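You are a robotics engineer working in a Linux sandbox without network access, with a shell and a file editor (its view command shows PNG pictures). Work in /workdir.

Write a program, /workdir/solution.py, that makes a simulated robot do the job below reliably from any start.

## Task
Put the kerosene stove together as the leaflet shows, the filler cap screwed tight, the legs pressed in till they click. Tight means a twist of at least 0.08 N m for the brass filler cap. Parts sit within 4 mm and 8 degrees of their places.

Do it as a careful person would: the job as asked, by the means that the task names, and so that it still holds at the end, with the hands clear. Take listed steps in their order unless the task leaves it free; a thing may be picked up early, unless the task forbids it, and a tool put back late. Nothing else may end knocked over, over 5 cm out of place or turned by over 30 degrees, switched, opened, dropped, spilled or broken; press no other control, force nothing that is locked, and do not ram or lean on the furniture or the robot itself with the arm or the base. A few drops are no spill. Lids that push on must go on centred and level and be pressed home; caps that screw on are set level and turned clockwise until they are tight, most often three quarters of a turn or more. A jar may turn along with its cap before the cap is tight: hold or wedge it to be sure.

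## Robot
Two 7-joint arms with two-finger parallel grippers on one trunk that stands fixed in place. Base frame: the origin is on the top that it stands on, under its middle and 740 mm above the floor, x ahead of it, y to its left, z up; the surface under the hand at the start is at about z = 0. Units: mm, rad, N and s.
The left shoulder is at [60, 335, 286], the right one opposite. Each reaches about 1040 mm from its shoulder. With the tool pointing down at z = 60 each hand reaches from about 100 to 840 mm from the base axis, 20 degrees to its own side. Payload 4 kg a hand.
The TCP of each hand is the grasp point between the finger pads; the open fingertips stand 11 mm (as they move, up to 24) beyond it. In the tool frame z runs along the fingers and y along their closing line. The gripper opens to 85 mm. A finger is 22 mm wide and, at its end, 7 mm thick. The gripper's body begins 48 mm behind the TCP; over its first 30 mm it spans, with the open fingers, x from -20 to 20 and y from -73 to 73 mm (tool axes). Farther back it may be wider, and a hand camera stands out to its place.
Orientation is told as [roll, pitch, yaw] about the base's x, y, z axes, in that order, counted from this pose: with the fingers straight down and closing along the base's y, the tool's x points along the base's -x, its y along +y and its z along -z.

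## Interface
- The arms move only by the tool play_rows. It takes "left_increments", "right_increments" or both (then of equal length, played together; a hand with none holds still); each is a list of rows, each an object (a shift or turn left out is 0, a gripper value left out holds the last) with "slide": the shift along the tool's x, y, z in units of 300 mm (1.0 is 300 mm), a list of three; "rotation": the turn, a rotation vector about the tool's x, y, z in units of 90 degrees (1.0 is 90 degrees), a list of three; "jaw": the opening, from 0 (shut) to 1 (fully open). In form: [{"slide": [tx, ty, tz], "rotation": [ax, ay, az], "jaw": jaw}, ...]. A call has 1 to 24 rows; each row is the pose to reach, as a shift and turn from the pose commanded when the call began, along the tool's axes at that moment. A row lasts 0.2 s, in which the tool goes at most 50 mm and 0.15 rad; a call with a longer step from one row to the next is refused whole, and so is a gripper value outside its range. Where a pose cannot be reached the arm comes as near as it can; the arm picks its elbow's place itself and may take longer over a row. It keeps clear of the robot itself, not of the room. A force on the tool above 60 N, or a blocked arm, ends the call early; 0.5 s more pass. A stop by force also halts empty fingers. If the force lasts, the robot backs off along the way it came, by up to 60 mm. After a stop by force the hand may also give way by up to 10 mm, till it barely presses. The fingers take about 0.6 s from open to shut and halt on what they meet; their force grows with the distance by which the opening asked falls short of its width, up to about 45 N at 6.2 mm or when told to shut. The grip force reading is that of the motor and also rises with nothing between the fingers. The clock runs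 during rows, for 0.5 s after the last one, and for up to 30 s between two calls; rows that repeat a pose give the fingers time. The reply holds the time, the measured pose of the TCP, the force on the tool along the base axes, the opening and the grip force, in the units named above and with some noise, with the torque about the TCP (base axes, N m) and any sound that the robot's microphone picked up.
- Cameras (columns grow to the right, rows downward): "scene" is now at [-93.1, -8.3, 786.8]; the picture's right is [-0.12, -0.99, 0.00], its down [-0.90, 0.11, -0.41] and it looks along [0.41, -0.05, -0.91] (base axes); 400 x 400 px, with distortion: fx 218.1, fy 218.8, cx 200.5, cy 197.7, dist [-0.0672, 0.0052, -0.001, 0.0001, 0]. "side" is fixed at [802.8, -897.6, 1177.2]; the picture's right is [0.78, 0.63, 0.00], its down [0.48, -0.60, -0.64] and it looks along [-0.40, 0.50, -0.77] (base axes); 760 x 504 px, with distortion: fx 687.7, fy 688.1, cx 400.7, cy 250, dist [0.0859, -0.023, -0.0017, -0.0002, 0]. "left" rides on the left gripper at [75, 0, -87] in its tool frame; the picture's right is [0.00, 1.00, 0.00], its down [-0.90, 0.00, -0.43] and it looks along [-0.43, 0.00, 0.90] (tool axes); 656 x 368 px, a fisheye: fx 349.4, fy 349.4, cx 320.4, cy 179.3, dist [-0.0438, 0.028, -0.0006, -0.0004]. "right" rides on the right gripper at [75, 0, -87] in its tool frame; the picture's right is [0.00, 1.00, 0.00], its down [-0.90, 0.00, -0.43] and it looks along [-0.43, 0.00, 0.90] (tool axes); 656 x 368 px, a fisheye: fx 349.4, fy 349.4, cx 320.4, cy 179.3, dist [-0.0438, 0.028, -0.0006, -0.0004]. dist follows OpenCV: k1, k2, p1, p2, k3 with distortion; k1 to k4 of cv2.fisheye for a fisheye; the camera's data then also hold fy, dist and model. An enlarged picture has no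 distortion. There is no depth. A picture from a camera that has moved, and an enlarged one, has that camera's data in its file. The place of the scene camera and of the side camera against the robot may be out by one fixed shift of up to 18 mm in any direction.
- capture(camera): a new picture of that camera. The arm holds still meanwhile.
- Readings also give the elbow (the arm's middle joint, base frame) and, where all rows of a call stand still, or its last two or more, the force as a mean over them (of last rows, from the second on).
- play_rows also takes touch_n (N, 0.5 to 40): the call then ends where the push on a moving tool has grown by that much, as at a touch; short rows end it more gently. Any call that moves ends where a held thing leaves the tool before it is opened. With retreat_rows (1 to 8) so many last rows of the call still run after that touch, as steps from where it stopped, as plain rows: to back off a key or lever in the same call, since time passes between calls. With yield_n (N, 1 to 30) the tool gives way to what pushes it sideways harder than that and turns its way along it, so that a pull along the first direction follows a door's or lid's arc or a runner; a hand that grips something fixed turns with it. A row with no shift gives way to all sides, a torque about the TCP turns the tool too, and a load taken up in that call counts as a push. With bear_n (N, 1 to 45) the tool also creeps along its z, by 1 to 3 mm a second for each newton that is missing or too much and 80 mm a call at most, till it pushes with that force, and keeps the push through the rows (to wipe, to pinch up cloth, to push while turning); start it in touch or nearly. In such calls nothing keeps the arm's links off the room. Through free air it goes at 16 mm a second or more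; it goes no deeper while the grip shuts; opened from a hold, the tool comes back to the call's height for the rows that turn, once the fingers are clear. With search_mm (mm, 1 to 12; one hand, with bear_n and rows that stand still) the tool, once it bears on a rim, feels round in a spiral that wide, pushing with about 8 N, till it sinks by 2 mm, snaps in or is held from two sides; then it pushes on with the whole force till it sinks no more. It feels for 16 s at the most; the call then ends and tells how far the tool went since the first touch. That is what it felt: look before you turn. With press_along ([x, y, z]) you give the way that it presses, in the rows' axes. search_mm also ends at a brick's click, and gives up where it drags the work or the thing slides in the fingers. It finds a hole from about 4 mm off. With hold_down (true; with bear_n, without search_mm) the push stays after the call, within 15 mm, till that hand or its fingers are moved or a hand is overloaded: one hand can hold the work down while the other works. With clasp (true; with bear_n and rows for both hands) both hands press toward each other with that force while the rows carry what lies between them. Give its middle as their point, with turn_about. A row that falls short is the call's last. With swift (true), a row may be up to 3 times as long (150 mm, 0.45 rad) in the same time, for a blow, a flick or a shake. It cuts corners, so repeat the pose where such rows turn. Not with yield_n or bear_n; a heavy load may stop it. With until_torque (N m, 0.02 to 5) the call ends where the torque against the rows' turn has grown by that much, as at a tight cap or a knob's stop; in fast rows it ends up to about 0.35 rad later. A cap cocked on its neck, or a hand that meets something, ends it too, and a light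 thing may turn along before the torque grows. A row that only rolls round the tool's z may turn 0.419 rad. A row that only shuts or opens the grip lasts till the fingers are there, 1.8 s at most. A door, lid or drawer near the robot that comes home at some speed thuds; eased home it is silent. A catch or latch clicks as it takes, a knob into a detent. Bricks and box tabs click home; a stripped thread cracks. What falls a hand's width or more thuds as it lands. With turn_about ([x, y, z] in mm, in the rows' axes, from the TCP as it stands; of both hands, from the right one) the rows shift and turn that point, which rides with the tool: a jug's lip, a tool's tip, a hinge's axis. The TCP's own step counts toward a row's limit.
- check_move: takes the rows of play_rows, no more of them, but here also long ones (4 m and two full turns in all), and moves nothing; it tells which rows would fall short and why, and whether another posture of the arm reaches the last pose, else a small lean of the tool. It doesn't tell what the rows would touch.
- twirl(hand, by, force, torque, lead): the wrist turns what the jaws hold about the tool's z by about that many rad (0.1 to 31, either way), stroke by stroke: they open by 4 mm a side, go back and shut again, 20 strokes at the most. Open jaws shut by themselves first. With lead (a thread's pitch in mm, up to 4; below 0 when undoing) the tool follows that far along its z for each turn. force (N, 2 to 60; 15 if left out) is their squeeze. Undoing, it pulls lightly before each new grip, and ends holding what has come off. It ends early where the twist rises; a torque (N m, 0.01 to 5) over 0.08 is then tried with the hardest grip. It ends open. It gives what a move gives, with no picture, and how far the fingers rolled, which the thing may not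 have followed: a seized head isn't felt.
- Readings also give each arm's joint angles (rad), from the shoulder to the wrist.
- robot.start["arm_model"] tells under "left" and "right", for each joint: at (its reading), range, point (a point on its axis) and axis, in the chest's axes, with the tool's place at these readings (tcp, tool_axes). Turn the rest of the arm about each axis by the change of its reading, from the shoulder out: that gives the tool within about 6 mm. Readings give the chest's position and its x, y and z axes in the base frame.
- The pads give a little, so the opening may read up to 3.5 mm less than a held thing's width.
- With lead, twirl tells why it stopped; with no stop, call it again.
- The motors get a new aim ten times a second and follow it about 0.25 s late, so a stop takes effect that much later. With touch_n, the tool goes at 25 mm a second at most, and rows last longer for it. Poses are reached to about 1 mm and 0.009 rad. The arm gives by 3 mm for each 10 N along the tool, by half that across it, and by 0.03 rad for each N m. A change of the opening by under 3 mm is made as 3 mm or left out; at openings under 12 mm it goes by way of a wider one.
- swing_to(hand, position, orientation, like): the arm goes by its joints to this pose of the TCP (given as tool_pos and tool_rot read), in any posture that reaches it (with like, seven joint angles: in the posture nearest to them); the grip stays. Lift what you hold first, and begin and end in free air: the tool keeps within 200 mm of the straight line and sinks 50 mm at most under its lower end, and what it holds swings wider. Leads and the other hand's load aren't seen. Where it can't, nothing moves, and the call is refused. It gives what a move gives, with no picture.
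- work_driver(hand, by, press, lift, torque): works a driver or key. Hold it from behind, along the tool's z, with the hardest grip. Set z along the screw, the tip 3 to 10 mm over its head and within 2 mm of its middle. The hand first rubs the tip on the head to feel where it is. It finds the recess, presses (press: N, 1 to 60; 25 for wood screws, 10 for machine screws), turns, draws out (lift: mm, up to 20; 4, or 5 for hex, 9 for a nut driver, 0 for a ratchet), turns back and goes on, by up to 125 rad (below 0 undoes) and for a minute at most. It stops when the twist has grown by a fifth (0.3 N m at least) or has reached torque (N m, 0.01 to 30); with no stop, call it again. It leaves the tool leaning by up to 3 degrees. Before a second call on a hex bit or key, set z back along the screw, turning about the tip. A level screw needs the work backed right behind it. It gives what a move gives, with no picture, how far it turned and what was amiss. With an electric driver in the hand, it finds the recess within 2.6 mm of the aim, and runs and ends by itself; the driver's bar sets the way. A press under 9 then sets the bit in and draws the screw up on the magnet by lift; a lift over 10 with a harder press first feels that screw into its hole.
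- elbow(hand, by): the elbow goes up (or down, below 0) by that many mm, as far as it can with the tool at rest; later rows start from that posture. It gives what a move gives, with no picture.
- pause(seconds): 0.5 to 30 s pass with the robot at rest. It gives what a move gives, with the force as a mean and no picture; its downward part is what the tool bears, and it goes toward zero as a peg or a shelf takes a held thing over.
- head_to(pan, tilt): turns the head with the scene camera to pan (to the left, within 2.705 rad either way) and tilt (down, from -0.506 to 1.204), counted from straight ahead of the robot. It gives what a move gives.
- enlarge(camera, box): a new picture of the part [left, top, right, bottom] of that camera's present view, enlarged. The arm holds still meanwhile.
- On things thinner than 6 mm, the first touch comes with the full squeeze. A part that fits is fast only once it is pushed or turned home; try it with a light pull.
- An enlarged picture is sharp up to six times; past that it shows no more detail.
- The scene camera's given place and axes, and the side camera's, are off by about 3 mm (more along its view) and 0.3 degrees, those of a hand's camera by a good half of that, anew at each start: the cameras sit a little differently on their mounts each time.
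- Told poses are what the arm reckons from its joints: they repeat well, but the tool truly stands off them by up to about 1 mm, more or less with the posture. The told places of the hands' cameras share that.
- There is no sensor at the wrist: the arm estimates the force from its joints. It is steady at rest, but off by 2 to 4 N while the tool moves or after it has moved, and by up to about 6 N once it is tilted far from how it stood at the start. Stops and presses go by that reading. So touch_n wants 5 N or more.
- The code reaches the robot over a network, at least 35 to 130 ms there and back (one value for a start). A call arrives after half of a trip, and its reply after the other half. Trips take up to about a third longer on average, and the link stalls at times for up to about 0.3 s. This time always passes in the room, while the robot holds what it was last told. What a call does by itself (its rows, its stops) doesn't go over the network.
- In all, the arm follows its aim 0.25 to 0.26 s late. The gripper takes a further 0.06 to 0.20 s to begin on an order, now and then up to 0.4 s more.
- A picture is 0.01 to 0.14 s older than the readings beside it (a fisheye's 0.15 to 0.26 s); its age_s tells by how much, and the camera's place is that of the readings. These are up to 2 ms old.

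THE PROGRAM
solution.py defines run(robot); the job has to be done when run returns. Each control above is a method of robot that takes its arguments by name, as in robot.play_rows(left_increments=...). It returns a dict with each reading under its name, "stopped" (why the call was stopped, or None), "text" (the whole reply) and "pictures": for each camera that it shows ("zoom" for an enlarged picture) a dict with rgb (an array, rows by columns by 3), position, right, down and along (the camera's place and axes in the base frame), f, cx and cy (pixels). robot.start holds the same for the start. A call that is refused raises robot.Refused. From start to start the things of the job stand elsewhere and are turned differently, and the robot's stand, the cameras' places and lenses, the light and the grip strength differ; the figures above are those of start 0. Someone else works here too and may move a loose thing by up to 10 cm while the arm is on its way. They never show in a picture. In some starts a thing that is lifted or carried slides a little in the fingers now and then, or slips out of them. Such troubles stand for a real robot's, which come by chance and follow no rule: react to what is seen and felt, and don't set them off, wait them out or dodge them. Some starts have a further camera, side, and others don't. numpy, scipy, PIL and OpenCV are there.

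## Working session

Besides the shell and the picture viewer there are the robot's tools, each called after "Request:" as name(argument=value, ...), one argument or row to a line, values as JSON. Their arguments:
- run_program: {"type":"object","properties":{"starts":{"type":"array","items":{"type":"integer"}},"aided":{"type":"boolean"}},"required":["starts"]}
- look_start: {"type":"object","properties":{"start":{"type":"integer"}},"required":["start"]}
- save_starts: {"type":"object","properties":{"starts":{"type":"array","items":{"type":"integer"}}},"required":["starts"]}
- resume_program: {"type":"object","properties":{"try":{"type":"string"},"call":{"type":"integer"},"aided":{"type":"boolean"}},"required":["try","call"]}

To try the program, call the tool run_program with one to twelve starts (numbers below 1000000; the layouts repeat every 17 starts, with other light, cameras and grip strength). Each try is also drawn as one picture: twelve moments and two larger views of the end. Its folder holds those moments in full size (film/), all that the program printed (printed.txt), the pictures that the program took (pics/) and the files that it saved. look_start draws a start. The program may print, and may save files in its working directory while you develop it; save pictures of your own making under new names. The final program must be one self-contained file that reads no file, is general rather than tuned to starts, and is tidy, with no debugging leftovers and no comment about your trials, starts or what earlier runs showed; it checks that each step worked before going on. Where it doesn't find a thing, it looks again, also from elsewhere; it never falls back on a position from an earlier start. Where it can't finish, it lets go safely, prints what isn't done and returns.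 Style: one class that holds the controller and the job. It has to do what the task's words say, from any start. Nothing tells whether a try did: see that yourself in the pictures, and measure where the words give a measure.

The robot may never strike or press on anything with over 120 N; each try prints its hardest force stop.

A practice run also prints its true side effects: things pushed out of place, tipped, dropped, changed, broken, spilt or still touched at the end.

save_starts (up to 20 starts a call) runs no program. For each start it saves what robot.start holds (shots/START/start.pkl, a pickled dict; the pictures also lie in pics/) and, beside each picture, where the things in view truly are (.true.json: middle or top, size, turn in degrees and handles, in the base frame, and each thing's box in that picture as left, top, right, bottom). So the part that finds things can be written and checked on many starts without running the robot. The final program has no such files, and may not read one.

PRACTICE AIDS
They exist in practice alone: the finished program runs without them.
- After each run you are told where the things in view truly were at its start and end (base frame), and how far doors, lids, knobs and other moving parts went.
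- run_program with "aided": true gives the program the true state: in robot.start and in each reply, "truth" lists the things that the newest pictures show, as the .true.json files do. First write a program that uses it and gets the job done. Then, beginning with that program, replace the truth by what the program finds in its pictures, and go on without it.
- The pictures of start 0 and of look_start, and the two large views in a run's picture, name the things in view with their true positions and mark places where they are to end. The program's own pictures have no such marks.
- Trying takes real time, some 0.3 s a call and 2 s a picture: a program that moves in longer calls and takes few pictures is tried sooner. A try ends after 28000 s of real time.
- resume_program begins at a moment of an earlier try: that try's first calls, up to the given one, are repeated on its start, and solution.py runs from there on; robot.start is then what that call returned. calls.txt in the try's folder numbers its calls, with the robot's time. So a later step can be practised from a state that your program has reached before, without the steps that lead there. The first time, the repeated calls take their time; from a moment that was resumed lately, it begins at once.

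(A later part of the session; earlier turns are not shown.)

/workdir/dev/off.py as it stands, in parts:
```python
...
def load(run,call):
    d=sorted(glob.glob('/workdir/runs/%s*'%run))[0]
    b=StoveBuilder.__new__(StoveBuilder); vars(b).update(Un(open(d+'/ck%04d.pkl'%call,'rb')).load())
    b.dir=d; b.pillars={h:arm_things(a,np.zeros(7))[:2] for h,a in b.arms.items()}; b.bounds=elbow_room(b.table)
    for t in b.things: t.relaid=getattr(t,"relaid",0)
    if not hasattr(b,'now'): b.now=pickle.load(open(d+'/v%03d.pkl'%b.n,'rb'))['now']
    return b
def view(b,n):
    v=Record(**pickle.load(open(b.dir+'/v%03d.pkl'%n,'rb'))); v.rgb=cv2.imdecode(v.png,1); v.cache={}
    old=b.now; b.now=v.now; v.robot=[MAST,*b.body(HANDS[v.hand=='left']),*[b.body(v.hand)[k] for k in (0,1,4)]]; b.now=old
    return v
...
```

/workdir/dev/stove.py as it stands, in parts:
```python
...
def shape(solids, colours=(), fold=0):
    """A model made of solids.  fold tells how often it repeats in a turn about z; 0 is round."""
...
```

```bash
cd /workdir/dev; sed -n 1,116p /workdir/runs/024_start4/log.txt | cut -c1-190; grep -n "SURE\|FINEST" src/a_geometry.py src/c_arm.py | head; sed -n '/^def group/,$p' src/a_geometry.py
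```

```text
  #1 1.0 play_ l [443.4, 443.0, 357.4] [0.0, 0.0, 0.0] F [-0.1, 0.1, 0.1] w 85.3   
  #2 1.8 play_ l [443.7, 443.2, 370.6] [0.002, -0.002, 0.0] F [-2.5, 1.4, 0.2] w 85.3   
  #3 2.7 play_ r [375.6, -24.2, 361.1] [0.0, 0.0, 0.0] F [-0.1, 0.1, -0.1] w 85.3   
  #4 3.5 play_ r [375.6, -24.3, 369.8] [0.002, -0.002, 0.0] F [-0.6, -0.4, 0.3] w 85.3   
  #5 6.7 swing r [399.9, -336.3, 391.0] [0.002, -0.003, -0.787] F [-0.4, 1.4, -0.4] w 85.3  [0.03, 0.056, 0.056, 1.532, -0.002, 1.548, 2.381] 
  #6 9.2 swing l [409.3, 249.1, 342.3] [-0.049, 0.218, -1.033] F [-0.6, 0.6, 1.5] w 85.3  [0.803, 0.283, 0.665, 1.487, -0.037, 1.607, -2.253] 
  #7 11.7 swing l [315.6, 94.9, 370.5] [0.002, 0.349, -2.095] F [-1.2, 0.7, 3.3] w 85.3  [0.998, 0.173, -0.017, 1.522, 0.311, 1.613, -2.077] 
  view 1 left zoom 1.0
search tank  [(0.28, 0.47, 1.0, [290.0, 98.0, 44.0]), (0.28, 0.51, 1.0, [290.0, 98.0, 44.0]), (0.26, 0.47, 1.0, [290.0, 98.0, 44.0])]
  view 2 left zoom 2.9
search tank ZOOM [(0.39, 0.67, 1.0, [290.0, 98.0, 44.0]), (0.39, 0.67, 1.0, [290.0, 98.0, 44.0]), (0.39, 0.73, 1.0, [290.0, 98.0, 44.0])]
search leaflet  [(0.15, 0.44, 0.8, [608.0, -176.0, 132.0]), (0.13, 0.36, 0.95, [608.0, -177.0, 132.0]), (0.04, 0.15, 0.53, [647.0, -360.0, 132.0])]
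search ring  [(0.23, 0.39, 0.57, [374.0, -136.0, 8.0]), (0.04, 0.1, 1.0, [596.0, -54.0, 8.0])]
search leg block  [(0.07, 0.25, 0.6, [249.0, -94.0, 71.0]), (0.06, 0.16, 0.67, [246.0, -116.0, 71.0]), (0.04, 0.16, 0.65, [250.0, -96.0, 71.0])]
search wick block  [(0.07, 0.15, 1.0, [722.0, -47.0, 31.0]), (0.06, 0.14, 1.0, [712.0, -95.0, 31.0]), (0.06, 0.12, 1.0, [728.0, -67.0, 31.0])]
  view 3 left zoom 3.1
search narrow tube  [(0.1, 0.26, 0.62, [262.0, -115.0, 40.0]), (0.05, 0.14, 1.0, [536.0, 15.0, 40.0]), (0.04, 0.1, 1.0, [714.0, -162.0, 40.0])]
  view 4 left zoom 5.1
search narrow tube ZOOM [(0.06, 0.21, 0.97, [261.0, -115.0, 40.0]), (0.06, 0.21, 0.95, [261.0, -114.0, 40.0]), (0.06, 0.18, 1.0, [267.0, -101.0, 40.0])]
search spreader  [(0.1, 0.25, 1.0, [251.0, -92.0, 12.0]), (0.08, 0.24, 1.0, [651.0, -81.0, 12.0]), (0.07, 0.17, 1.0, [656.0, -73.0, 12.0])]
  view 5 left zoom 5.4
search spreader ZOOM [(0.05, 0.17, 1.0, [247.0, -99.0, 12.0]), (0.05, 0.16, 1.0, [250.0, -98.0, 12.0]), (0.05, 0.16, 1.0, [250.0, -98.0, 12.0])]
  view 6 left zoom 3.7
search spreader ZOOM [(0.07, 0.17, 1.0, [669.0, -74.0, 12.0]), (0.06, 0.15, 1.0, [667.0, -72.0, 12.0]), (0.04, 0.11, 1.0, [652.0, -82.0, 12.0])]
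search cap  [(0.21, 0.38, 1.0, [651.0, -75.0, 9.0]), (0.2, 0.4, 1.0, [654.0, -77.0, 9.0]), (0.13, 0.31, 1.0, [254.0, -91.0, 9.0])]
  view 7 left zoom 3.7
search cap ZOOM [(0.11, 0.21, 1.0, [653.0, -77.0, 9.0]), (0.11, 0.2, 1.0, [654.0, -78.0, 9.0]), (0.09, 0.21, 1.0, [650.0, -65.0, 9.0])]
  view 8 left zoom 3.7
search cap ZOOM [(0.11, 0.21, 1.0, [653.0, -77.0, 9.0]), (0.11, 0.2, 1.0, [655.0, -79.0, 9.0]), (0.09, 0.22, 1.0, [650.0, -65.0, 9.0])]
search rest  [(0.43, 0.56, 1.0, [132.0, -15.0, 15.0]), (0.26, 0.37, 0.93, [247.0, -105.0, 15.0]), (0.25, 0.42, 0.8, [241.0, -118.0, 15.0])]
  view 9 left zoom 5.1
search rest ZOOM [(0.53, 0.7, 1.0, [131.0, -17.0, 15.0]), (0.53, 0.7, 1.0, [131.0, -17.0, 15.0]), (0.42, 0.56, 1.0, [132.0, -16.0, 15.0])]
search rest  [(0.28, 0.52, 0.6, [241.0, -115.0, 15.0]), (0.26, 0.37, 0.93, [247.0, -105.0, 15.0]), (0.25, 0.42, 0.8, [241.0, -118.0, 15.0])]
  view 10 left zoom 5.2
search rest ZOOM [(0.26, 0.43, 1.0, [237.0, -137.0, 15.0]), (0.22, 0.39, 1.0, [237.0, -139.0, 15.0]), (0.2, 0.37, 1.0, [242.0, -110.0, 15.0])]
search rest  [(0.27, 0.38, 0.85, [247.0, -105.0, 15.0]), (0.22, 0.37, 0.93, [244.0, -104.0, 15.0])]
  view 11 left zoom 5.2
search rest ZOOM [(0.19, 0.28, 1.0, [246.0, -101.0, 15.0])]
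  view 12 left zoom 5.2
search rest ZOOM [(0.22, 0.46, 0.8, [239.0, -117.0, 15.0]), (0.13, 0.19, 0.98, [248.0, -102.0, 15.0])]
  #21 27.5 swing l [452.5, 254.4, 369.0] [-0.002, 0.332, -1.831] F [0.6, -1.0, 0.3] w 85.3  [0.454, 0.223, 0.021, 1.457, 0.321, 1.525, -1.768] 
  #22 29.7 swing l [482.2, 491.8, 369.9] [-0.003, 0.349, -1.576] F [-1.2, 0.0, 2.6] w 85.3  [-0.12, 0.272, 0.019, 1.395, 0.344, 1.435, -1.468] 
  view 13 left zoom 1.0
search leaflet  [(0.15, 0.44, 0.8, [608.0, -176.0, 132.0]), (0.13, 0.36, 0.95, [608.0, -177.0, 132.0]), (0.07, 0.29, 0.88, [127.0, 776.0, 132.0])]
search wide tube  [(0.26, 0.64, 1.0, [458.0, 394.0, 44.0]), (0.26, 0.64, 1.0, [458.0, 394.0, 44.0]), (0.07, 0.19, 1.0, [454.0, 368.0, 44.0])]
  view 14 left zoom 4.4
search wide tube ZOOM [(0.28, 0.66, 1.0, [458.0, 393.0, 44.0]), (0.28, 0.66, 1.0, [458.0, 393.0, 44.0]), (0.08, 0.21, 1.0, [459.0, 386.0, 44.0])]
search spreader  [(0.27, 0.62, 1.0, [459.0, 554.0, 12.0]), (0.12, 0.22, 1.0, [475.0, 561.0, 12.0]), (0.11, 0.21, 1.0, [475.0, 561.0, 12.0])]
  view 15 left zoom 6.1
search spreader ZOOM [(0.49, 0.75, 1.0, [460.0, 554.0, 12.0]), (0.49, 0.75, 1.0, [460.0, 554.0, 12.0]), (0.49, 0.75, 1.0, [460.0, 554.0, 12.0])]
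search cap  [(0.52, 0.78, 1.0, [234.0, 461.0, 9.0]), (0.51, 0.77, 1.0, [237.0, 462.0, 9.0])]
  view 16 left zoom 4.8
search cap ZOOM [(0.41, 0.62, 1.0, [236.0, 461.0, 9.0]), (0.41, 0.62, 1.0, [236.0, 461.0, 9.0]), (0.07, 0.21, 1.0, [227.0, 458.0, 9.0])]
  #28 37.1 swing r [198.8, -355.1, 369.6] [0.003, 0.349, -1.051] F [-0.5, -0.2, -0.6] w 85.3  [-0.499, -0.213, 0.045, 1.901, -0.164, 1.758, 2.627] 
  view 17 right zoom 1.0
search leaflet  [(0.21, 0.51, 0.92, [609.0, -176.0, 132.0]), (0.07, 0.16, 0.92, [591.0, -210.0, 132.0]), (0.06, 0.17, 0.67, [586.0, -268.0, 132.0])]
search ring  [(0.4, 0.62, 1.0, [376.0, -137.0, 7.0]), (0.36, 0.62, 1.0, [376.0, -137.0, 8.0]), (0.28, 0.46, 1.0, [375.0, -137.0, 7.0])]
  view 18 right zoom 2.6
search ring ZOOM [(0.46, 0.74, 1.0, [376.0, -137.0, 7.0]), (0.46, 0.74, 1.0, [376.0, -137.0, 7.0]), (0.43, 0.74, 1.0, [376.0, -137.0, 7.0])]
search leg block  [(0.28, 0.57, 0.73, [241.0, -140.0, 71.0]), (0.28, 0.57, 0.77, [241.0, -139.0, 71.0]), (0.14, 0.3, 0.67, [255.0, -83.0, 71.0])]
  view 19 right zoom 3.6
  view 20 right zoom 3.6
  #34 47.7 swing r [199.5, -188.1, 367.3] [0.002, 0.321, -0.523] F [-1.9, -0.5, -0.7] w 85.3  [0.421, -0.166, 0.028, 1.864, -0.251, 1.641, 2.232] 
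  #35 50.7 swing r [15.5, -75.4, 369.8] [0.0, 0.353, 0.002] F [-1.9, 1.1, -1.6] w 85.3  [1.26, -0.115, -0.056, 1.824, -0.347, 1.527, 1.859] 
  view 21 right zoom 1.0
search leg block  [(0.08, 0.27, 0.68, [259.0, -195.0, 71.0]), (0.04, 0.16, 0.57, [25.0, -505.0, 71.0])]
  view 22 right zoom 4.9
search leg block ZOOM [(0.22, 0.41, 0.78, [272.0, -199.0, 71.0]), (0.14, 0.4, 0.7, [271.0, -201.0, 71.0])]
  #39 57.8 swing l [60.9, 557.0, 369.7] [0.0, 0.349, -0.527] F [-0.9, -1.5, 3.0] w 85.3  [-1.089, -0.279, 0.002, 1.944, 0.351, 1.468, -1.559] 
  view 23 left zoom 1.0
  #42 62.6 swing l [386.1, 566.7, 386.9] [-0.002, 0.261, -1.843] F [-2.7, 0.8, 1.3] w 85.3  [-0.513, 0.073, -0.03, 1.559, 0.197, 1.333, -0.843] 
  #43 65.6 swing l [648.5, 274.1, 370.0] [0.002, 0.349, -3.138] F [-0.6, -1.6, 1.3] w 85.3  [0.112, 0.421, -0.002, 1.178, 0.042, 1.196, -0.124] 
  view 24 left zoom 1.0
  #46 70.7 swing r [342.2, -86.2, 365.8] [-0.003, 0.253, -1.587] F [-0.3, -0.4, -0.4] w 85.3  [0.471, 0.038, -0.061, 1.663, -0.222, 1.316, 1.066] 
  #47 73.7 swing r [549.2, -426.1, 369.9] [0.0, 0.345, -3.14] F [-0.4, 0.5, -1.0] w 85.3  [-0.232, 0.201, 0.021, 1.489, -0.098, 1.117, 0.281] 
  view 25 right zoom 1.0
  #50 78.5 swing l [308.1, 8.2, 412.0] [0.002, 0.351, 2.359] F [0.8, 0.0, -0.8] w 85.3  [0.848, -0.028, -0.103, 1.611, 0.056, 1.213, -0.178] 
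  #51 81.4 swing l [32.7, 108.2, 369.9] [-0.003, 0.346, 1.571] F [-1.4, -1.8, 2.4] w 85.3  [1.775, -0.48, -0.01, 2.044, 0.075, 1.239, -0.225] 
  view 26 left zoom 1.0
  #54 86.3 swing l [253.2, 93.9, 387.9] [-0.002, 0.342, 2.447] F [-1.1, -2.1, 0.7] w 85.3  [0.956, -0.265, -0.014, 1.874, 0.096, 1.203, -0.295] 
  #55 89.1 swing l [448.5, 298.9, 387.9] [0.005, 0.348, -2.967] F [-0.1, -1.8, 1.1] w 85.3  [0.223, -0.059, 0.056, 1.716, 0.124, 1.159, -0.372] 
  #56 91.9 swing l [416.2, 645.6, 369.7] [0.002, 0.347, -2.092] F [0.2, -1.5, 2.7] w 85.3  [-0.588, 0.154, 0.063, 1.546, 0.136, 1.122, -0.44] 
  view 27 left zoom 1.0
search narrow tube  [(0.06, 0.17, 1.0, [751.0, 418.0, 40.0]), (0.04, 0.13, 1.0, [738.0, 429.0, 40.0]), (0.03, 0.12, 1.0, [754.0, 456.0, 40.0])]
  #59 96.9 swing r [110.5, -420.5, 360.1] [0.0, -0.002, 2.62] F [-1.2, -2.7, -1.0] w 85.3  [-1.021, -0.524, 0.019, 2.033, 0.01, 1.632, 0.517] 
  view 28 right zoom 1.0
search wick block  [(0.11, 0.25, 0.77, [239.0, 320.0, 31.0]), (0.08, 0.19, 0.57, [241.0, 289.0, 31.0]), (0.08, 0.29, 0.73, [236.0, 288.0, 31.0])]
  view 29 right zoom 2.8
search wick block ZOOM [(0.26, 0.48, 0.7, [260.0, 340.0, 31.0]), (0.12, 0.21, 0.72, [249.0, 347.0, 31.0]), (0.12, 0.24, 0.92, [246.0, 311.0, 31.0])]
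  #63 106.2 swing r [301.8, -378.7, 394.2] [0.007, 0.0, 2.878] F [-1.5, -1.0, -0.2] w 85.3  [-0.192, -0.161, 0.003, 1.723, 0.007, 1.58, -0.068] 
  #64 109.0 swing r [375.8, -89.2, 375.4] [-0.002, 0.002, 3.14] F [0.1, -1.1, -0.9] w 85.3  [0.609, 0.199, -0.049, 1.415, 0.009, 1.524, -0.658] 
  #65 111.6 swing r [77.2, -198.0, 359.9] [0.002, -0.002, -2.096] F [-1.6, 0.8, -1.2] w 85.3  [1.365, -0.443, -0.031, 2.002, -0.012, 1.585, -0.349] 
  view 30 right zoom 1.0
search narrow tube  [(0.11, 0.28, 0.63, [-101.0, -498.0, 40.0]), (0.09, 0.29, 0.55, [-84.0, -473.0, 40.0])]
  view 31 right zoom 5.5
search narrow tube ZOOM [(0.14, 0.29, 0.73, [-163.0, -435.0, 40.0]), (0.11, 0.26, 0.57, [-98.0, -495.0, 40.0]), (0.11, 0.26, 0.55, [-97.0, -494.0, 40.0])]
  #69 116.8 swing l [453.1, 407.0, 369.9] [0.0, 0.347, -2.618] F [-1.2, 0.8, 0.7] w 85.3  [-0.274, -0.014, -0.187, 1.73, 0.157, 1.114, -0.483] 
  view 32 left zoom 1.0
search narrow tube  [(0.31, 0.65, 0.8, [321.0, 407.0, 40.0])]
  view 33 left zoom 5.8
search narrow tube ZOOM [(0.32, 0.72, 0.88, [321.0, 406.0, 40.0]), (0.32, 0.72, 0.87, [321.0, 406.0, 40.0]), (0.32, 0.71, 0.77, [321.0, 406.0, 40.0])]
  #73 122.2 swing r [130.9, 35.9, 178.0] [0.003, -0.347, -1.574] F [-1.4, 1.1, -0.7] w 85.3  [1.391, 0.543, -0.044, 1.627, 0.073, 1.318, 0.105] 
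  view 34 right zoom 3.4
search rest ZOOM [(0.54, 0.75, 1.0, [134.0, -18.0, 15.0]), (0.54, 0.75, 1.0, [134.0, -18.0, 15.0]), (0.53, 0.74, 1.0, [134.0, -18.0, 15.0])]
  #76 127.9 swing r [283.2, -163.7, 177.9] [-0.003, -0.348, 2.618] F [-0.5, 0.1, -0.4] w 85.3  [0.367, 0.267, 0.031, 2.091, -0.318, 1.037, -0.661] 
  view 35 right zoom 3.4
search rest ZOOM [(0.38, 0.56, 1.0, [202.0, -121.0, 15.0]), (0.33, 0.54, 0.85, [215.0, -128.0, 15.0]), (0.28, 0.53, 0.85, [201.0, -121.0, 15.0])]
  #79 130.6 swing r [284.6, -143.1, 177.9] [-0.002, -0.348, 2.621] F [-1.4, -1.1, -0.7] w 85.3  [0.408, 0.286, 0.012, 2.063, -0.325, 1.031, -0.714] 
  view 36 right zoom 3.4
search rest ZOOM [(0.3, 0.52, 1.0, [231.0, -76.0, 15.0]), (0.29, 0.51, 1.0, [207.0, -122.0, 15.0]), (0.27, 0.5, 0.98, [200.0, -118.0, 15.0])]
  #82 135.1 swing r [400.3, -335.7, 390.8] [-0.002, -0.002, 2.356] F [0.2, -0.4, -1.8] w 85.3  [0.016, 0.061, 0.044, 1.527, -0.005, 1.553, -0.757] 
  #83 141.6 swing l [290.0, 169.5, 289.4] [0.004, 0.352, 1.571] F [-1.1, -1.5, 0.2] w 85.3  [0.229, -0.124, 0.003, 2.098, -0.384, 1.119, 1.508] 
  view 37 left zoom 2.1
search tank ZOOM [(0.43, 0.76, 1.0, [291.0, 101.0, 44.0]), (0.43, 0.76, 1.0, [291.0, 101.0, 44.0]), (0.42, 0.69, 1.0, [291.0, 101.0, 44.0])]
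FOUND [('rest', [234.0, -147.0, 0.0]), ('rest', [235.0, -127.0, 0.0]), ('wide tube', [458.0, 393.0, 0.0]), ('spreader', [460.0, 554.0, 0.0]), ('cap', [236.0, 461.0, 0.0]), ('leaflet', [609.0
CHECKPOINT 85 step 0 cap try 1 clock 142.7
src/a_geometry.py:20:SURE = 0.2  # the merit from which a thing counts as found
src/a_geometry.py:21:FINEST = 0.22  # mm to a pixel; the models are no truer than that
def group(members, stances=(np.eye(4),)):
    """One thing that stands for several which keep their places against the first."""
    first = members[0]
    places = [inverse(first.pose) @ member.pose for member in members]
    colours = tuple({colour for member in members for colour in member.model.colours})
    model = joined([(m.model, place) for m, place in zip(members, places)], colours) if members[1:] else first.model
    return Record(kind=first.kind, model=model, pose=first.pose, members=members, places=places, stances=stances)


def stand(kind):
    """A block with all its pins."""
    block = new_thing(kind + " block")
    return group([block] + [new_thing(kind, frame(hole), block) for hole in HOLES[kind]])


def upended(thing):
    """The pose of a thing with its ends swapped."""
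    return thing.pose @ frame(2 * thing.model.centre, turn(X, np.pi))


def is_at(thing, seat, slack=3.0):
    """Whether a thing is within so many mm, and twice as many degrees, of a seat."""
    miss = middle(thing) - carried(seat, thing.model.centre)
    askew = angle_between(thing.pose[:3, 2], seat[:3, 2])
    if thing.model.fold:
        askew = Rotation.from_matrix((inverse(seat @ spins(thing.model)) @ thing.pose)[:, :3, :3]).magnitude().min()
    return max(np.linalg.norm(miss[:2]), abs(miss[2]), askew / DEG / 2) < slack


def finger_reach(opening):
    """How far the fingertips stand beyond the TCP at an opening."""
    return np.sqrt(57.0 ** 2 - ((opening - 11) / 2) ** 2) - 32.2


@lru_cache
def hand_model(opening):
    """The gripper with its camera, in the tool frame."""
    tip, inner = finger_reach(opening), opening / 2
    solids = [box((-42, 42), 21, (-100, -48), yaw=np.pi / 2), tube(0, 39, -200, -100),
              box((-56, -31), 18, (-120, -82)), box((37, 100), 15, (-125, -80)), box((30, 81), 46, (-168, -135))]
    for yaw in (np.pi / 2, -np.pi / 2):
        link = [(inner, tip - 38), (inner + 15, tip - 38), (inner + 32, tip - 46),
                (68 + inner / 7, tip - 95), (38, -100), (inner / 3 + 5, -60)]
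        solids += [box((inner, inner + 7), 11, (tip - 38, tip), yaw=yaw),
                   box((inner + 7, inner + 14), 8, (tip - 38, tip - 7), yaw=yaw),
                   solid(link, half=17, yaw=yaw)]
    model = shape(solids)
    fingers = np.vstack(skin(model, 3.0))
    model.skin = np.vstack([fingers[fingers[:, 2] > tip - 40], model.skin[model.skin[:, 2] <= tip - 40]])
    return model
```

```bash
cd /workdir/dev; cat > x1.py <<'E'
from off import *
b=load('024_start4',85)
ims=[]
for n in (1,13,17,23,24,27,28,32):
    v=view(b,n); im=v.rgb[...,::-1].copy(); cv2.putText(im,str(n),(5,20),0,0.7,(255,255,0),2); ims.append(im)
cv2.imwrite('/tmp/m.png',np.vstack([np.hstack(ims[i:i+2]) for i in range(0,8,2)]))
E
python3 x1.py; sed -n '/^MODELS/,/^def group/p' src/a_geometry.py
```

```text
MODELS = {
    "tank": shape(
        [solid([(0, 0), (105, 0), (105, 46), (101, 50), (0, 50)], sharp=False),
         solid([(0, 75), (53, 75), (53, 87), (47.8, 87), (47.8, 79), (20.2, 79), (20.2, 84), (18, 87), (0, 87)]),
         solid([(0, 50), (9, 50), (9, 60.8), (8, 62), (6.2, 62), (0, 62)], at=NECK * (1, 1, 0))]
        + [tube(4.3, 6.5, 50, 89, at=seat * (1, 1, 0)) for seat in WICK_SEATS]
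        + [tube(4.3, 9, 50, 64, at=seat * (1, 1, 0)) for seat in LEG_SEATS],
        ("green", "pale", "dark"), fold=1),
    "leaflet": shape(
        [solid([(-97, 0), (97, 0), (38, 265)], half=210)], ("pale", "green", "dark"), fold=1),
    "ring": shape(
        [solid([(52, 0), (92, 0), (92, 14), (89, 14), (89, 6), (52, 6)])]
        + [box((-14.7, 14.7), 8, (0, 9), at=p[:3, 3], yaw=np.arctan2(p[1, 3], p[0, 3])) for p in POCKETS]
        + [box((-11.85, 11.85), 5.15, (0, 9), at=p[:3, 3], yaw=np.arctan2(p[1, 3], p[0, 3]), cut=True) for p in POCKETS]
        + [tube(0, 4.85, 0, 6, at=seat * (1, 1, 0), cut=True) for seat in LEG_SEATS],
        ("green", "pale"), fold=3),
    "wick block": shape([box((-57, 57), 37, (0, 28))], ("yellow",), fold=2),
    "leg block": shape([box((-62, 62), 17, (0, 17.5))], ("yellow",), fold=2),
    "wide tube": shape([tube(42.8, 47, 0, 88)], ("steel",)),
    "narrow tube": shape([tube(21, 24, 0, 80)], ("steel",)),
    "spreader": shape(
        [solid([(0, 0), (19, 0), (20.3, 1.5), (20.3, 7), (25, 7), (25, 10), (8, 10), (8, 23.3), (6.5, 25), (0, 25)])],
        ("yellow",)),
    "cap": shape([solid([(0, 12), (10.5, 12), (10.5, 0), (13.25, 0), (13.25, 18), (0, 18)])], ("yellow",)),
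    "rest": shape(
        [solid([(-9.8, 0), (9.8, 0), (11, 1.2), (11, 26.4), (7.4, 30), (-11, 30), (-32, 30), (-32, 25.2),
                (-11, 16.4), (-11, 1.2)], half=4.45)], ("dark",), fold=1),
    "leg": shape(
        [solid([(0, 0), (2.8, 0), (3.8, 1.5), (3.8, 12), (9, 12), (9, 19.7), (6.5, 19.7), (6.5, 124), (3.8, 124),
                (3.8, 131), (2, 136), (0, 136)])], ("dark",)),
    "wick": shape([solid([(0, 0), (3, 0), (3.9, 1.5), (3.9, 56), (3, 58), (0, 58)])], ("pale",)),
}

# The wicks and the legs come standing in the holes of wooden blocks.
HOLES = {"wick": [(x, y, 4) for x in (-40, 0, 40) for y in (-20, 20)], "leg": [(x, 0, 6) for x in (-45, 0, 45)]}
REVERSIBLE = ("wick", "narrow tube", "wide tube")

# The tilts about y, in degrees, at which a part can come to rest on the table, the handiest first.
TILTS = {"cap": (0, 90, 180), "wick": (90,), "leg": (91.3,), "narrow tube": (0, 90), "wide tube": (0, 90),
         "spreader": (0, 139, 180), "ring": (0,), "rest": (0, -48.8, 90, 180)}
STANCES = {kind: [resting(MODELS[kind], turn(Y, tilt * DEG)) for tilt in tilts] for kind, tilts in TILTS.items()}
STANCES["rest"][3:3] = [resting(MODELS["rest"], turn(X, side * DEG)) for side in (90, -90)]
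STANDING_UP = [kind for kind, tilts in TILTS.items() if tilts[0] == 0]

# The leaflet's steps: the part, what takes it, its place there, and how deep it goes in.
STEPS = ([("cap", "tank", frame(NECK - 6 * Z), 6)]
         + [("wick", "tank", frame(seat), 39) for seat in WICK_SEATS]
         + [("narrow tube", "tank", frame(TRAY_FLOOR * Z), 8), ("spreader", "narrow tube", frame(73 * Z), 7),
            ("wide tube", "tank", frame(TRAY_FLOOR * Z), 8)]
         + [("leg", "tank", frame(seat), 12) for seat in LEG_SEATS]
         + [("ring", "leg", frame(176 * Z), 12)]
         + [("rest", "ring", pocket, 9) for pocket in POCKETS])

MAST = Record(kind="mast", pose=frame(), model=shape(
    [tube(0, 52, 0, 85), box((-115, 75), 30, (85, 125)),
     solid([(-22, 105), (22, 105), (-128, 800), (-172, 800)], half=22)]))

LINKS = [shape([tube(0, radius, -30, length + 40)])
         for radius, length in ((50, 286), (54, 421), (50, 314), (45, 150))]


def new_thing(kind, pose=np.eye(4), block=None):
    """A thing on the table.  It is fitted once it is on the stove, and strayed if it lies on or against others."""
    return Record(kind=kind, model=MODELS[kind], pose=pose, block=block, fitted=kind == "tank",
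                  strayed=False, doubted=False, relaid=0)


def middle(thing):
    return carried(thing.pose, thing.model.centre)


def surface(thing):
    return carried(thing.pose, thing.model.skin)


def crown(thing):
    """The point just over a thing's middle."""
    return np.append(middle(thing)[:2], surface(thing)[:, 2].max() + 3)


def group(members, stances=(np.eye(4),)):
```

View /tmp/m.png

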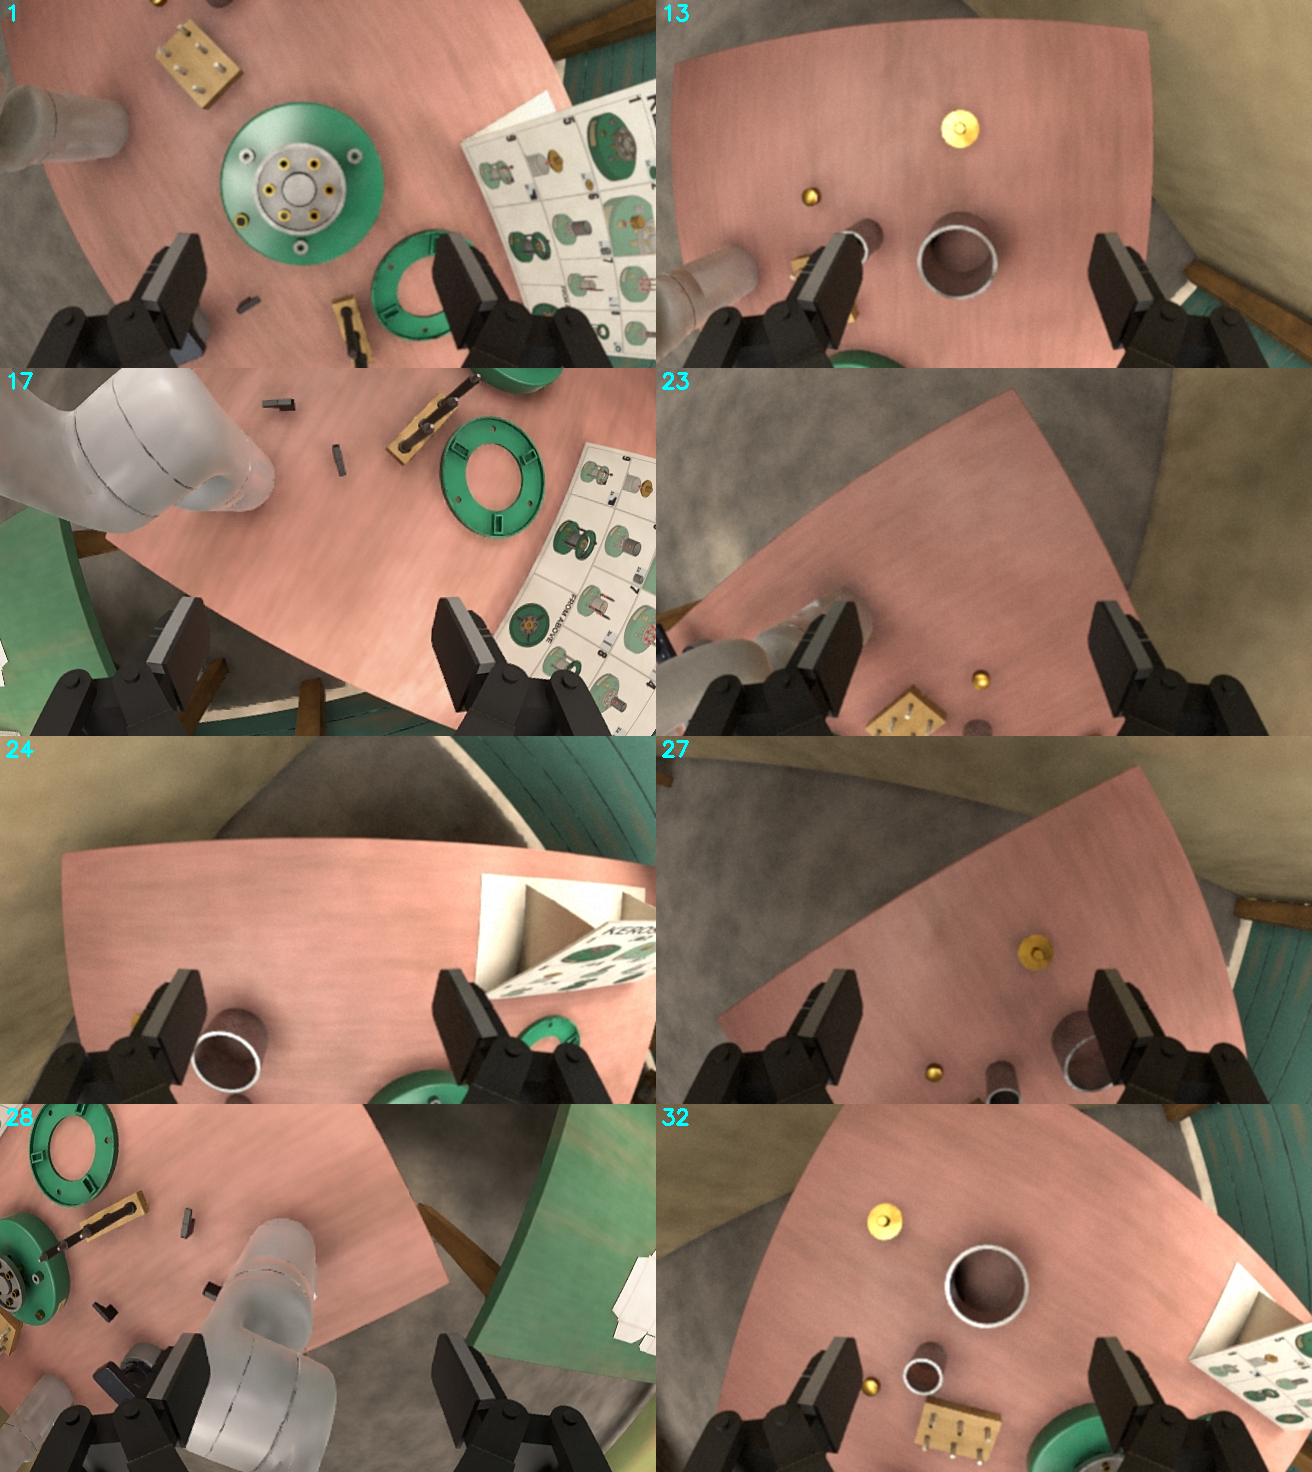

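```bash
cd /workdir/dev; grep -n -E "SAY|PLAN rest|CHECKPOINT.*rest|ANYWHERE|search rest|FOUND" /workdir/runs/024_start12/log.txt | head -70 | cut -c1-220; for r in 9 11 13 6; do grep -E "FOUND" /workdir/runs/024_start$r/log.txt | sed 's/.*LOST/LOST/'; done
```

```text
26:search rest  [(0.34, 0.54, 0.83, [237.0, -188.0, 15.0]), (0.24, 0.37, 1.0, [244.0, -170.0, 15.0]), (0.24, 0.38, 1.0, [243.0, -173.0, 15.0])]
28:search rest ZOOM [(0.21, 0.39, 0.85, [227.0, -207.0, 15.0]), (0.18, 0.42, 1.0, [235.0, -187.0, 15.0]), (0.14, 0.22, 0.95, [220.0, -205.0, 15.0])]
29:search rest  [(0.31, 0.46, 0.77, [243.0, -178.0, 15.0]), (0.26, 0.37, 1.0, [244.0, -170.0, 15.0]), (0.19, 0.26, 0.85, [281.0, -319.0, 15.0])]
31:search rest ZOOM [(0.23, 0.42, 0.92, [243.0, -181.0, 15.0]), (0.23, 0.41, 0.95, [243.0, -180.0, 15.0]), (0.17, 0.29, 1.0, [243.0, -169.0, 15.0])]
32:search rest  [(0.28, 0.49, 0.55, [673.0, 12.0, 15.0]), (0.19, 0.26, 0.85, [281.0, -319.0, 15.0]), (0.19, 0.29, 0.63, [285.0, -330.0, 15.0])]
34:search rest ZOOM [(0.38, 0.57, 1.0, [272.0, -325.0, 15.0]), (0.16, 0.24, 1.0, [274.0, -322.0, 15.0]), (0.11, 0.2, 1.0, [276.0, -328.0, 15.0])]
84:search rest ZOOM [(0.07, 0.13, 0.52, [259.0, -195.0, 15.0]), (0.05, 0.17, 0.75, [262.0, -197.0, 15.0]), (0.04, 0.1, 0.67, [234.0, -230.0, 15.0])]
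87:search rest ZOOM [(0.07, 0.17, 0.75, [270.0, -182.0, 15.0]), (0.04, 0.09, 0.72, [248.0, -212.0, 15.0])]
90:search rest ZOOM [(0.5, 0.7, 1.0, [273.0, -324.0, 15.0]), (0.49, 0.7, 1.0, [273.0, -324.0, 15.0]), (0.45, 0.73, 1.0, [233.0, -348.0, 15.0])]
95:FOUND [('ring', [373.0, -206.0, 0.0]), ('narrow tube', [375.0, 238.0, 0.0]), ('spreader', [322.0, 414.0, 0.0]), ('cap', [281.0, 475.0, 0.0]), ('rest', [223.0, -216.0, 0.0]), ('rest', [239.0, -191.0, 0.0]), ('leaflet',
662:CHECKPOINT 539 step 14 rest try 1 clock 875.6
678:ANYWHERE rest [102, 103, 104, 105] merit 0.13 [ 270.77 -317.21   29.62] axis [-0.7   0.3  -0.64] 7.0s
681:search rest  [(0.37, 0.56, 0.6, [235.0, -348.0, 22.0]), (0.37, 0.58, 0.73, [234.0, -352.0, 9.0]), (0.35, 0.55, 0.62, [231.0, -354.0, 15.0])]
683:search rest ZOOM [(0.4, 0.65, 0.75, [235.0, -346.0, 15.0]), (0.32, 0.49, 0.75, [235.0, -347.0, 22.0]), (0.28, 0.38, 0.85, [235.0, -347.0, 22.0])]
686:search rest ZOOM [(0.46, 0.7, 1.0, [236.0, -347.0, 15.0]), (0.46, 0.7, 1.0, [236.0, -347.0, 15.0]), (0.46, 0.7, 1.0, [236.0, -347.0, 15.0])]
689:search rest  [(0.12, 0.25, 0.95, [346.0, -66.0, 15.0]), (0.1, 0.3, 1.0, [352.0, -61.0, 22.0]), (0.1, 0.17, 0.98, [333.0, -73.0, 22.0])]
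691:search rest ZOOM [(0.13, 0.22, 1.0, [367.0, -49.0, 9.0]), (0.12, 0.25, 0.95, [348.0, -65.0, 15.0]), (0.11, 0.24, 0.98, [350.0, -63.0, 22.0])]
693:search rest ZOOM [(0.13, 0.34, 0.93, [356.0, -59.0, 22.0]), (0.13, 0.23, 1.0, [368.0, -49.0, 9.0]), (0.12, 0.24, 1.0, [346.0, -66.0, 15.0])]
707:ANYWHERE rest [112, 113, 114, 115] merit 0.23 [300.97 -80.86  13.04] axis [ 0.94  0.08 -0.34] 7.4s
708:PLAN rest [300.97 -80.86  13.04] 1 None 0.2s
709:PLAN rest [300.97 -80.86  13.04] 48 None 0.2s
710:PLAN rest [300.97 -80.86  13.04] 48 None 0.2s
711:PLAN rest [300.97 -80.86  13.04] 48 None 0.2s
712:PLAN rest [300.97 -80.86  13.04] 48 None 0.2s
713:PLAN rest [ 273.16 -324.15   15.  ] 1 ('left', np.float64(3.7), 7, 'tilts', 0, 0) 0.7s
747:CHECKPOINT 608 step 15 rest try 1 clock 1024.8
748:PLAN rest [300.97 -80.86  13.04] 1 None 0.2s
749:PLAN rest [300.97 -80.86  13.04] 48 None 0.2s
750:PLAN rest [300.97 -80.86  13.04] 48 None 0.2s
751:PLAN rest [300.97 -80.86  13.04] 48 None 0.2s
752:PLAN rest [300.97 -80.86  13.04] 48 None 0.2s
753:PLAN rest [ 236.22 -346.73   15.  ] 1 ('left', np.float64(5.7), 65, 'tilts', 15, 15) 1.4s
796:CHECKPOINT 631 step 16 rest try 1 clock 1063.1
797:PLAN rest [300.97 -80.86  13.04] 1 None 0.2s
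798:PLAN rest [300.97 -80.86  13.04] 48 None 0.2s
799:PLAN rest [300.97 -80.86  13.04] 48 None 0.2s
800:PLAN rest [300.97 -80.86  13.04] 48 None 0.2s
801:PLAN rest [300.97 -80.86  13.04] 48 None 0.2s
802:SAY no rest can be reached
805:CHECKPOINT 633 step 16 rest try 2 clock 1069.7
806:PLAN rest [300.97 -80.86  13.04] 1 None 0.2s
807:PLAN rest [300.97 -80.86  13.04] 48 None 0.2s
808:PLAN rest [300.97 -80.86  13.04] 48 None 0.2s
809:PLAN rest [300.97 -80.86  13.04] 48 None 0.2s
810:PLAN rest [300.97 -80.86  13.04] 48 None 0.2s
811:SAY no rest can be reached
812:CHECKPOINT 633 step 16 rest try 3 clock 1069.7
813:PLAN rest [300.97 -80.86  13.04] 1 None 0.2s
814:PLAN rest [300.97 -80.86  13.04] 48 None 0.2s
815:PLAN rest [300.97 -80.86  13.04] 48 None 0.2s
816:PLAN rest [300.97 -80.86  13.04] 48 None 0.2s
817:PLAN rest [300.97 -80.86  13.04] 48 None 0.2s
818:SAY no rest can be reached
819:CHECKPOINT 633 step 16 rest try 4 clock 1069.7
820:PLAN rest [300.97 -80.86  13.04] 1 None 0.2s
821:PLAN rest [300.97 -80.86  13.04] 48 None 0.2s
822:PLAN rest [300.97 -80.86  13.04] 48 None 0.2s
823:PLAN rest [300.97 -80.86  13.04] 48 None 0.2s
824:PLAN rest [300.97 -80.86  13.04] 48 None 0.2s
825:SAY no rest can be reached
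826:CHECKPOINT 633 step 16 rest try 5 clock 1069.7
827:PLAN rest [300.97 -80.86  13.04] 1 None 0.2s
828:PLAN rest [300.97 -80.86  13.04] 48 None 0.2s
829:PLAN rest [300.97 -80.86  13.04] 48 None 0.2s
830:PLAN rest [300.97 -80.86  13.04] 48 None 0.2s
831:PLAN rest [300.97 -80.86  13.04] 48 None 0.2s
832:SAY no rest can be reached
833:CHECKPOINT 633 step 16 rest try 6 clock 1069.7
834:PLAN rest [300.97 -80.86  13.04] 1 None 0.2s
835:PLAN rest [300.97 -80.86  13.04] 48 None 0.2s
LOST ['rest']
LOST []
LOST []
LOST []
```

```bash
cd /workdir/runs; grep -H ANYWHERE */log.txt | cut -c1-150; grep -c . 02*/log.txt | head -30; grep -H "LOST" 02*/log.txt | sed 's/:FOUND.*LOST/ LOST/'
```

```text
020_start1/log.txt:ANYWHERE leg [110, 111, 112, 113] merit 0.59 [ 129.71 -308.61   68.97] axis [-0.11 -0.59  0.8 ] 11.1s
022_start3/log.txt:ANYWHERE ring [110, 111, 112, 113] merit 0.69 [465.43 -65.47 183.38] axis [0. 0. 1.] 36.4s
022_start6/log.txt:ANYWHERE narrow tube [91, 92, 93, 94] merit 0.73 [255.59 135.72 119.16] axis [-0. -0.  1.] 12.6s
022_start6/log.txt:ANYWHERE narrow tube [109, 110, 111, 112] merit 0.73 [255.54 135.89 119.16] axis [-0. -0.  1.] 13.8s
022_start6/log.txt:ANYWHERE narrow tube [122, 123, 124, 125] merit 0.73 [255.4  135.75 119.04] axis [ 0.  0. -1.] 14.2s
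022_start6/log.txt:ANYWHERE spreader [127, 128, 129, 130] merit 0.58 [ 53.22 471.91  10.61] axis [-0.  0.  1.] 10.2s
023_start3/log.txt:ANYWHERE rest [114, 115, 116, 117] merit 0.63 [411.34 -33.4  205.48] axis [-0.45  0.24  0.86] 10.5s
024_start12/log.txt:ANYWHERE rest [102, 103, 104, 105] merit 0.13 [ 270.77 -317.21   29.62] axis [-0.7   0.3  -0.64] 7.0s
024_start12/log.txt:ANYWHERE rest [112, 113, 114, 115] merit 0.23 [300.97 -80.86  13.04] axis [ 0.94  0.08 -0.34] 7.4s
024_start4/log.txt:ANYWHERE wick [80, 81, 82, 83] merit 0.40 [325.11 392.05  29.25] axis [-0.41 -0.08  0.91] 3.8s
024_start9/log.txt:ANYWHERE spreader [83, 84, 85, 86] merit 0.57 [341.73 -24.56  71.76] axis [ 0.55 -0.41  0.73] 10.6s
024_start9/log.txt:ANYWHERE rest [124, 125, 126, 127] merit 0.16 [ 345.21 -672.7     6.24] axis [-0.49  0.8   0.35] 6.8s
020_start1/log.txt:810
020_start10/log.txt:814
020_start5/log.txt:823
020_start6/log.txt:265
021_start6/log.txt:198
022_start1/log.txt:799
022_start3/log.txt:838
022_start6/log.txt:1065
022_start8/log.txt:832
023_start0/log.txt:837
023_start2/log.txt:746
023_start3/log.txt:940
023_start4/log.txt:991
023_start6/log.txt:709
023_start7/log.txt:762
024_start11/log.txt:841
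024_start12/log.txt:886
024_start13/log.txt:764
024_start4/log.txt:602
024_start6/log.txt:838
024_start9/log.txt:976
020_start1/log.txt LOST []
020_start10/log.txt LOST []
020_start5/log.txt LOST []
020_start6/log.txt LOST []
022_start1/log.txt LOST []
022_start3/log.txt LOST []
022_start6/log.txt LOST []
022_start8/log.txt LOST ['rest']
023_start0/log.txt LOST []
023_start2/log.txt LOST []
023_start3/log.txt LOST []
023_start4/log.txt LOST []
023_start6/log.txt LOST []
023_start7/log.txt LOST []
024_start11/log.txt LOST []
024_start12/log.txt LOST ['rest', 'rest']
024_start13/log.txt LOST []
024_start4/log.txt LOST ['rest', 'rest']
024_start6/log.txt LOST []
024_start9/log.txt LOST ['rest']
```

```bash
cd /workdir/dev; cat > x1.py <<'E'
from off import *
b=load('024_start4',335)
ims=[]
for n in (80,81,82,83):
    im=cv2.imread(b.dir+'/o%03d.jpg'%n); im=cv2.resize(im,(640,int(640*im.shape[0]/im.shape[1]))); ims.append(cv2.copyMakeBorder(im,0,640-im.shape[0],0,0,0) if im.shape[0]<640 else im[:640])
cv2.imwrite('/tmp/m.png',np.vstack([np.hstack(ims[i:i+2]) for i in range(0,4,2)]))
E
python3 x1.py
```

```text
(no output)
```

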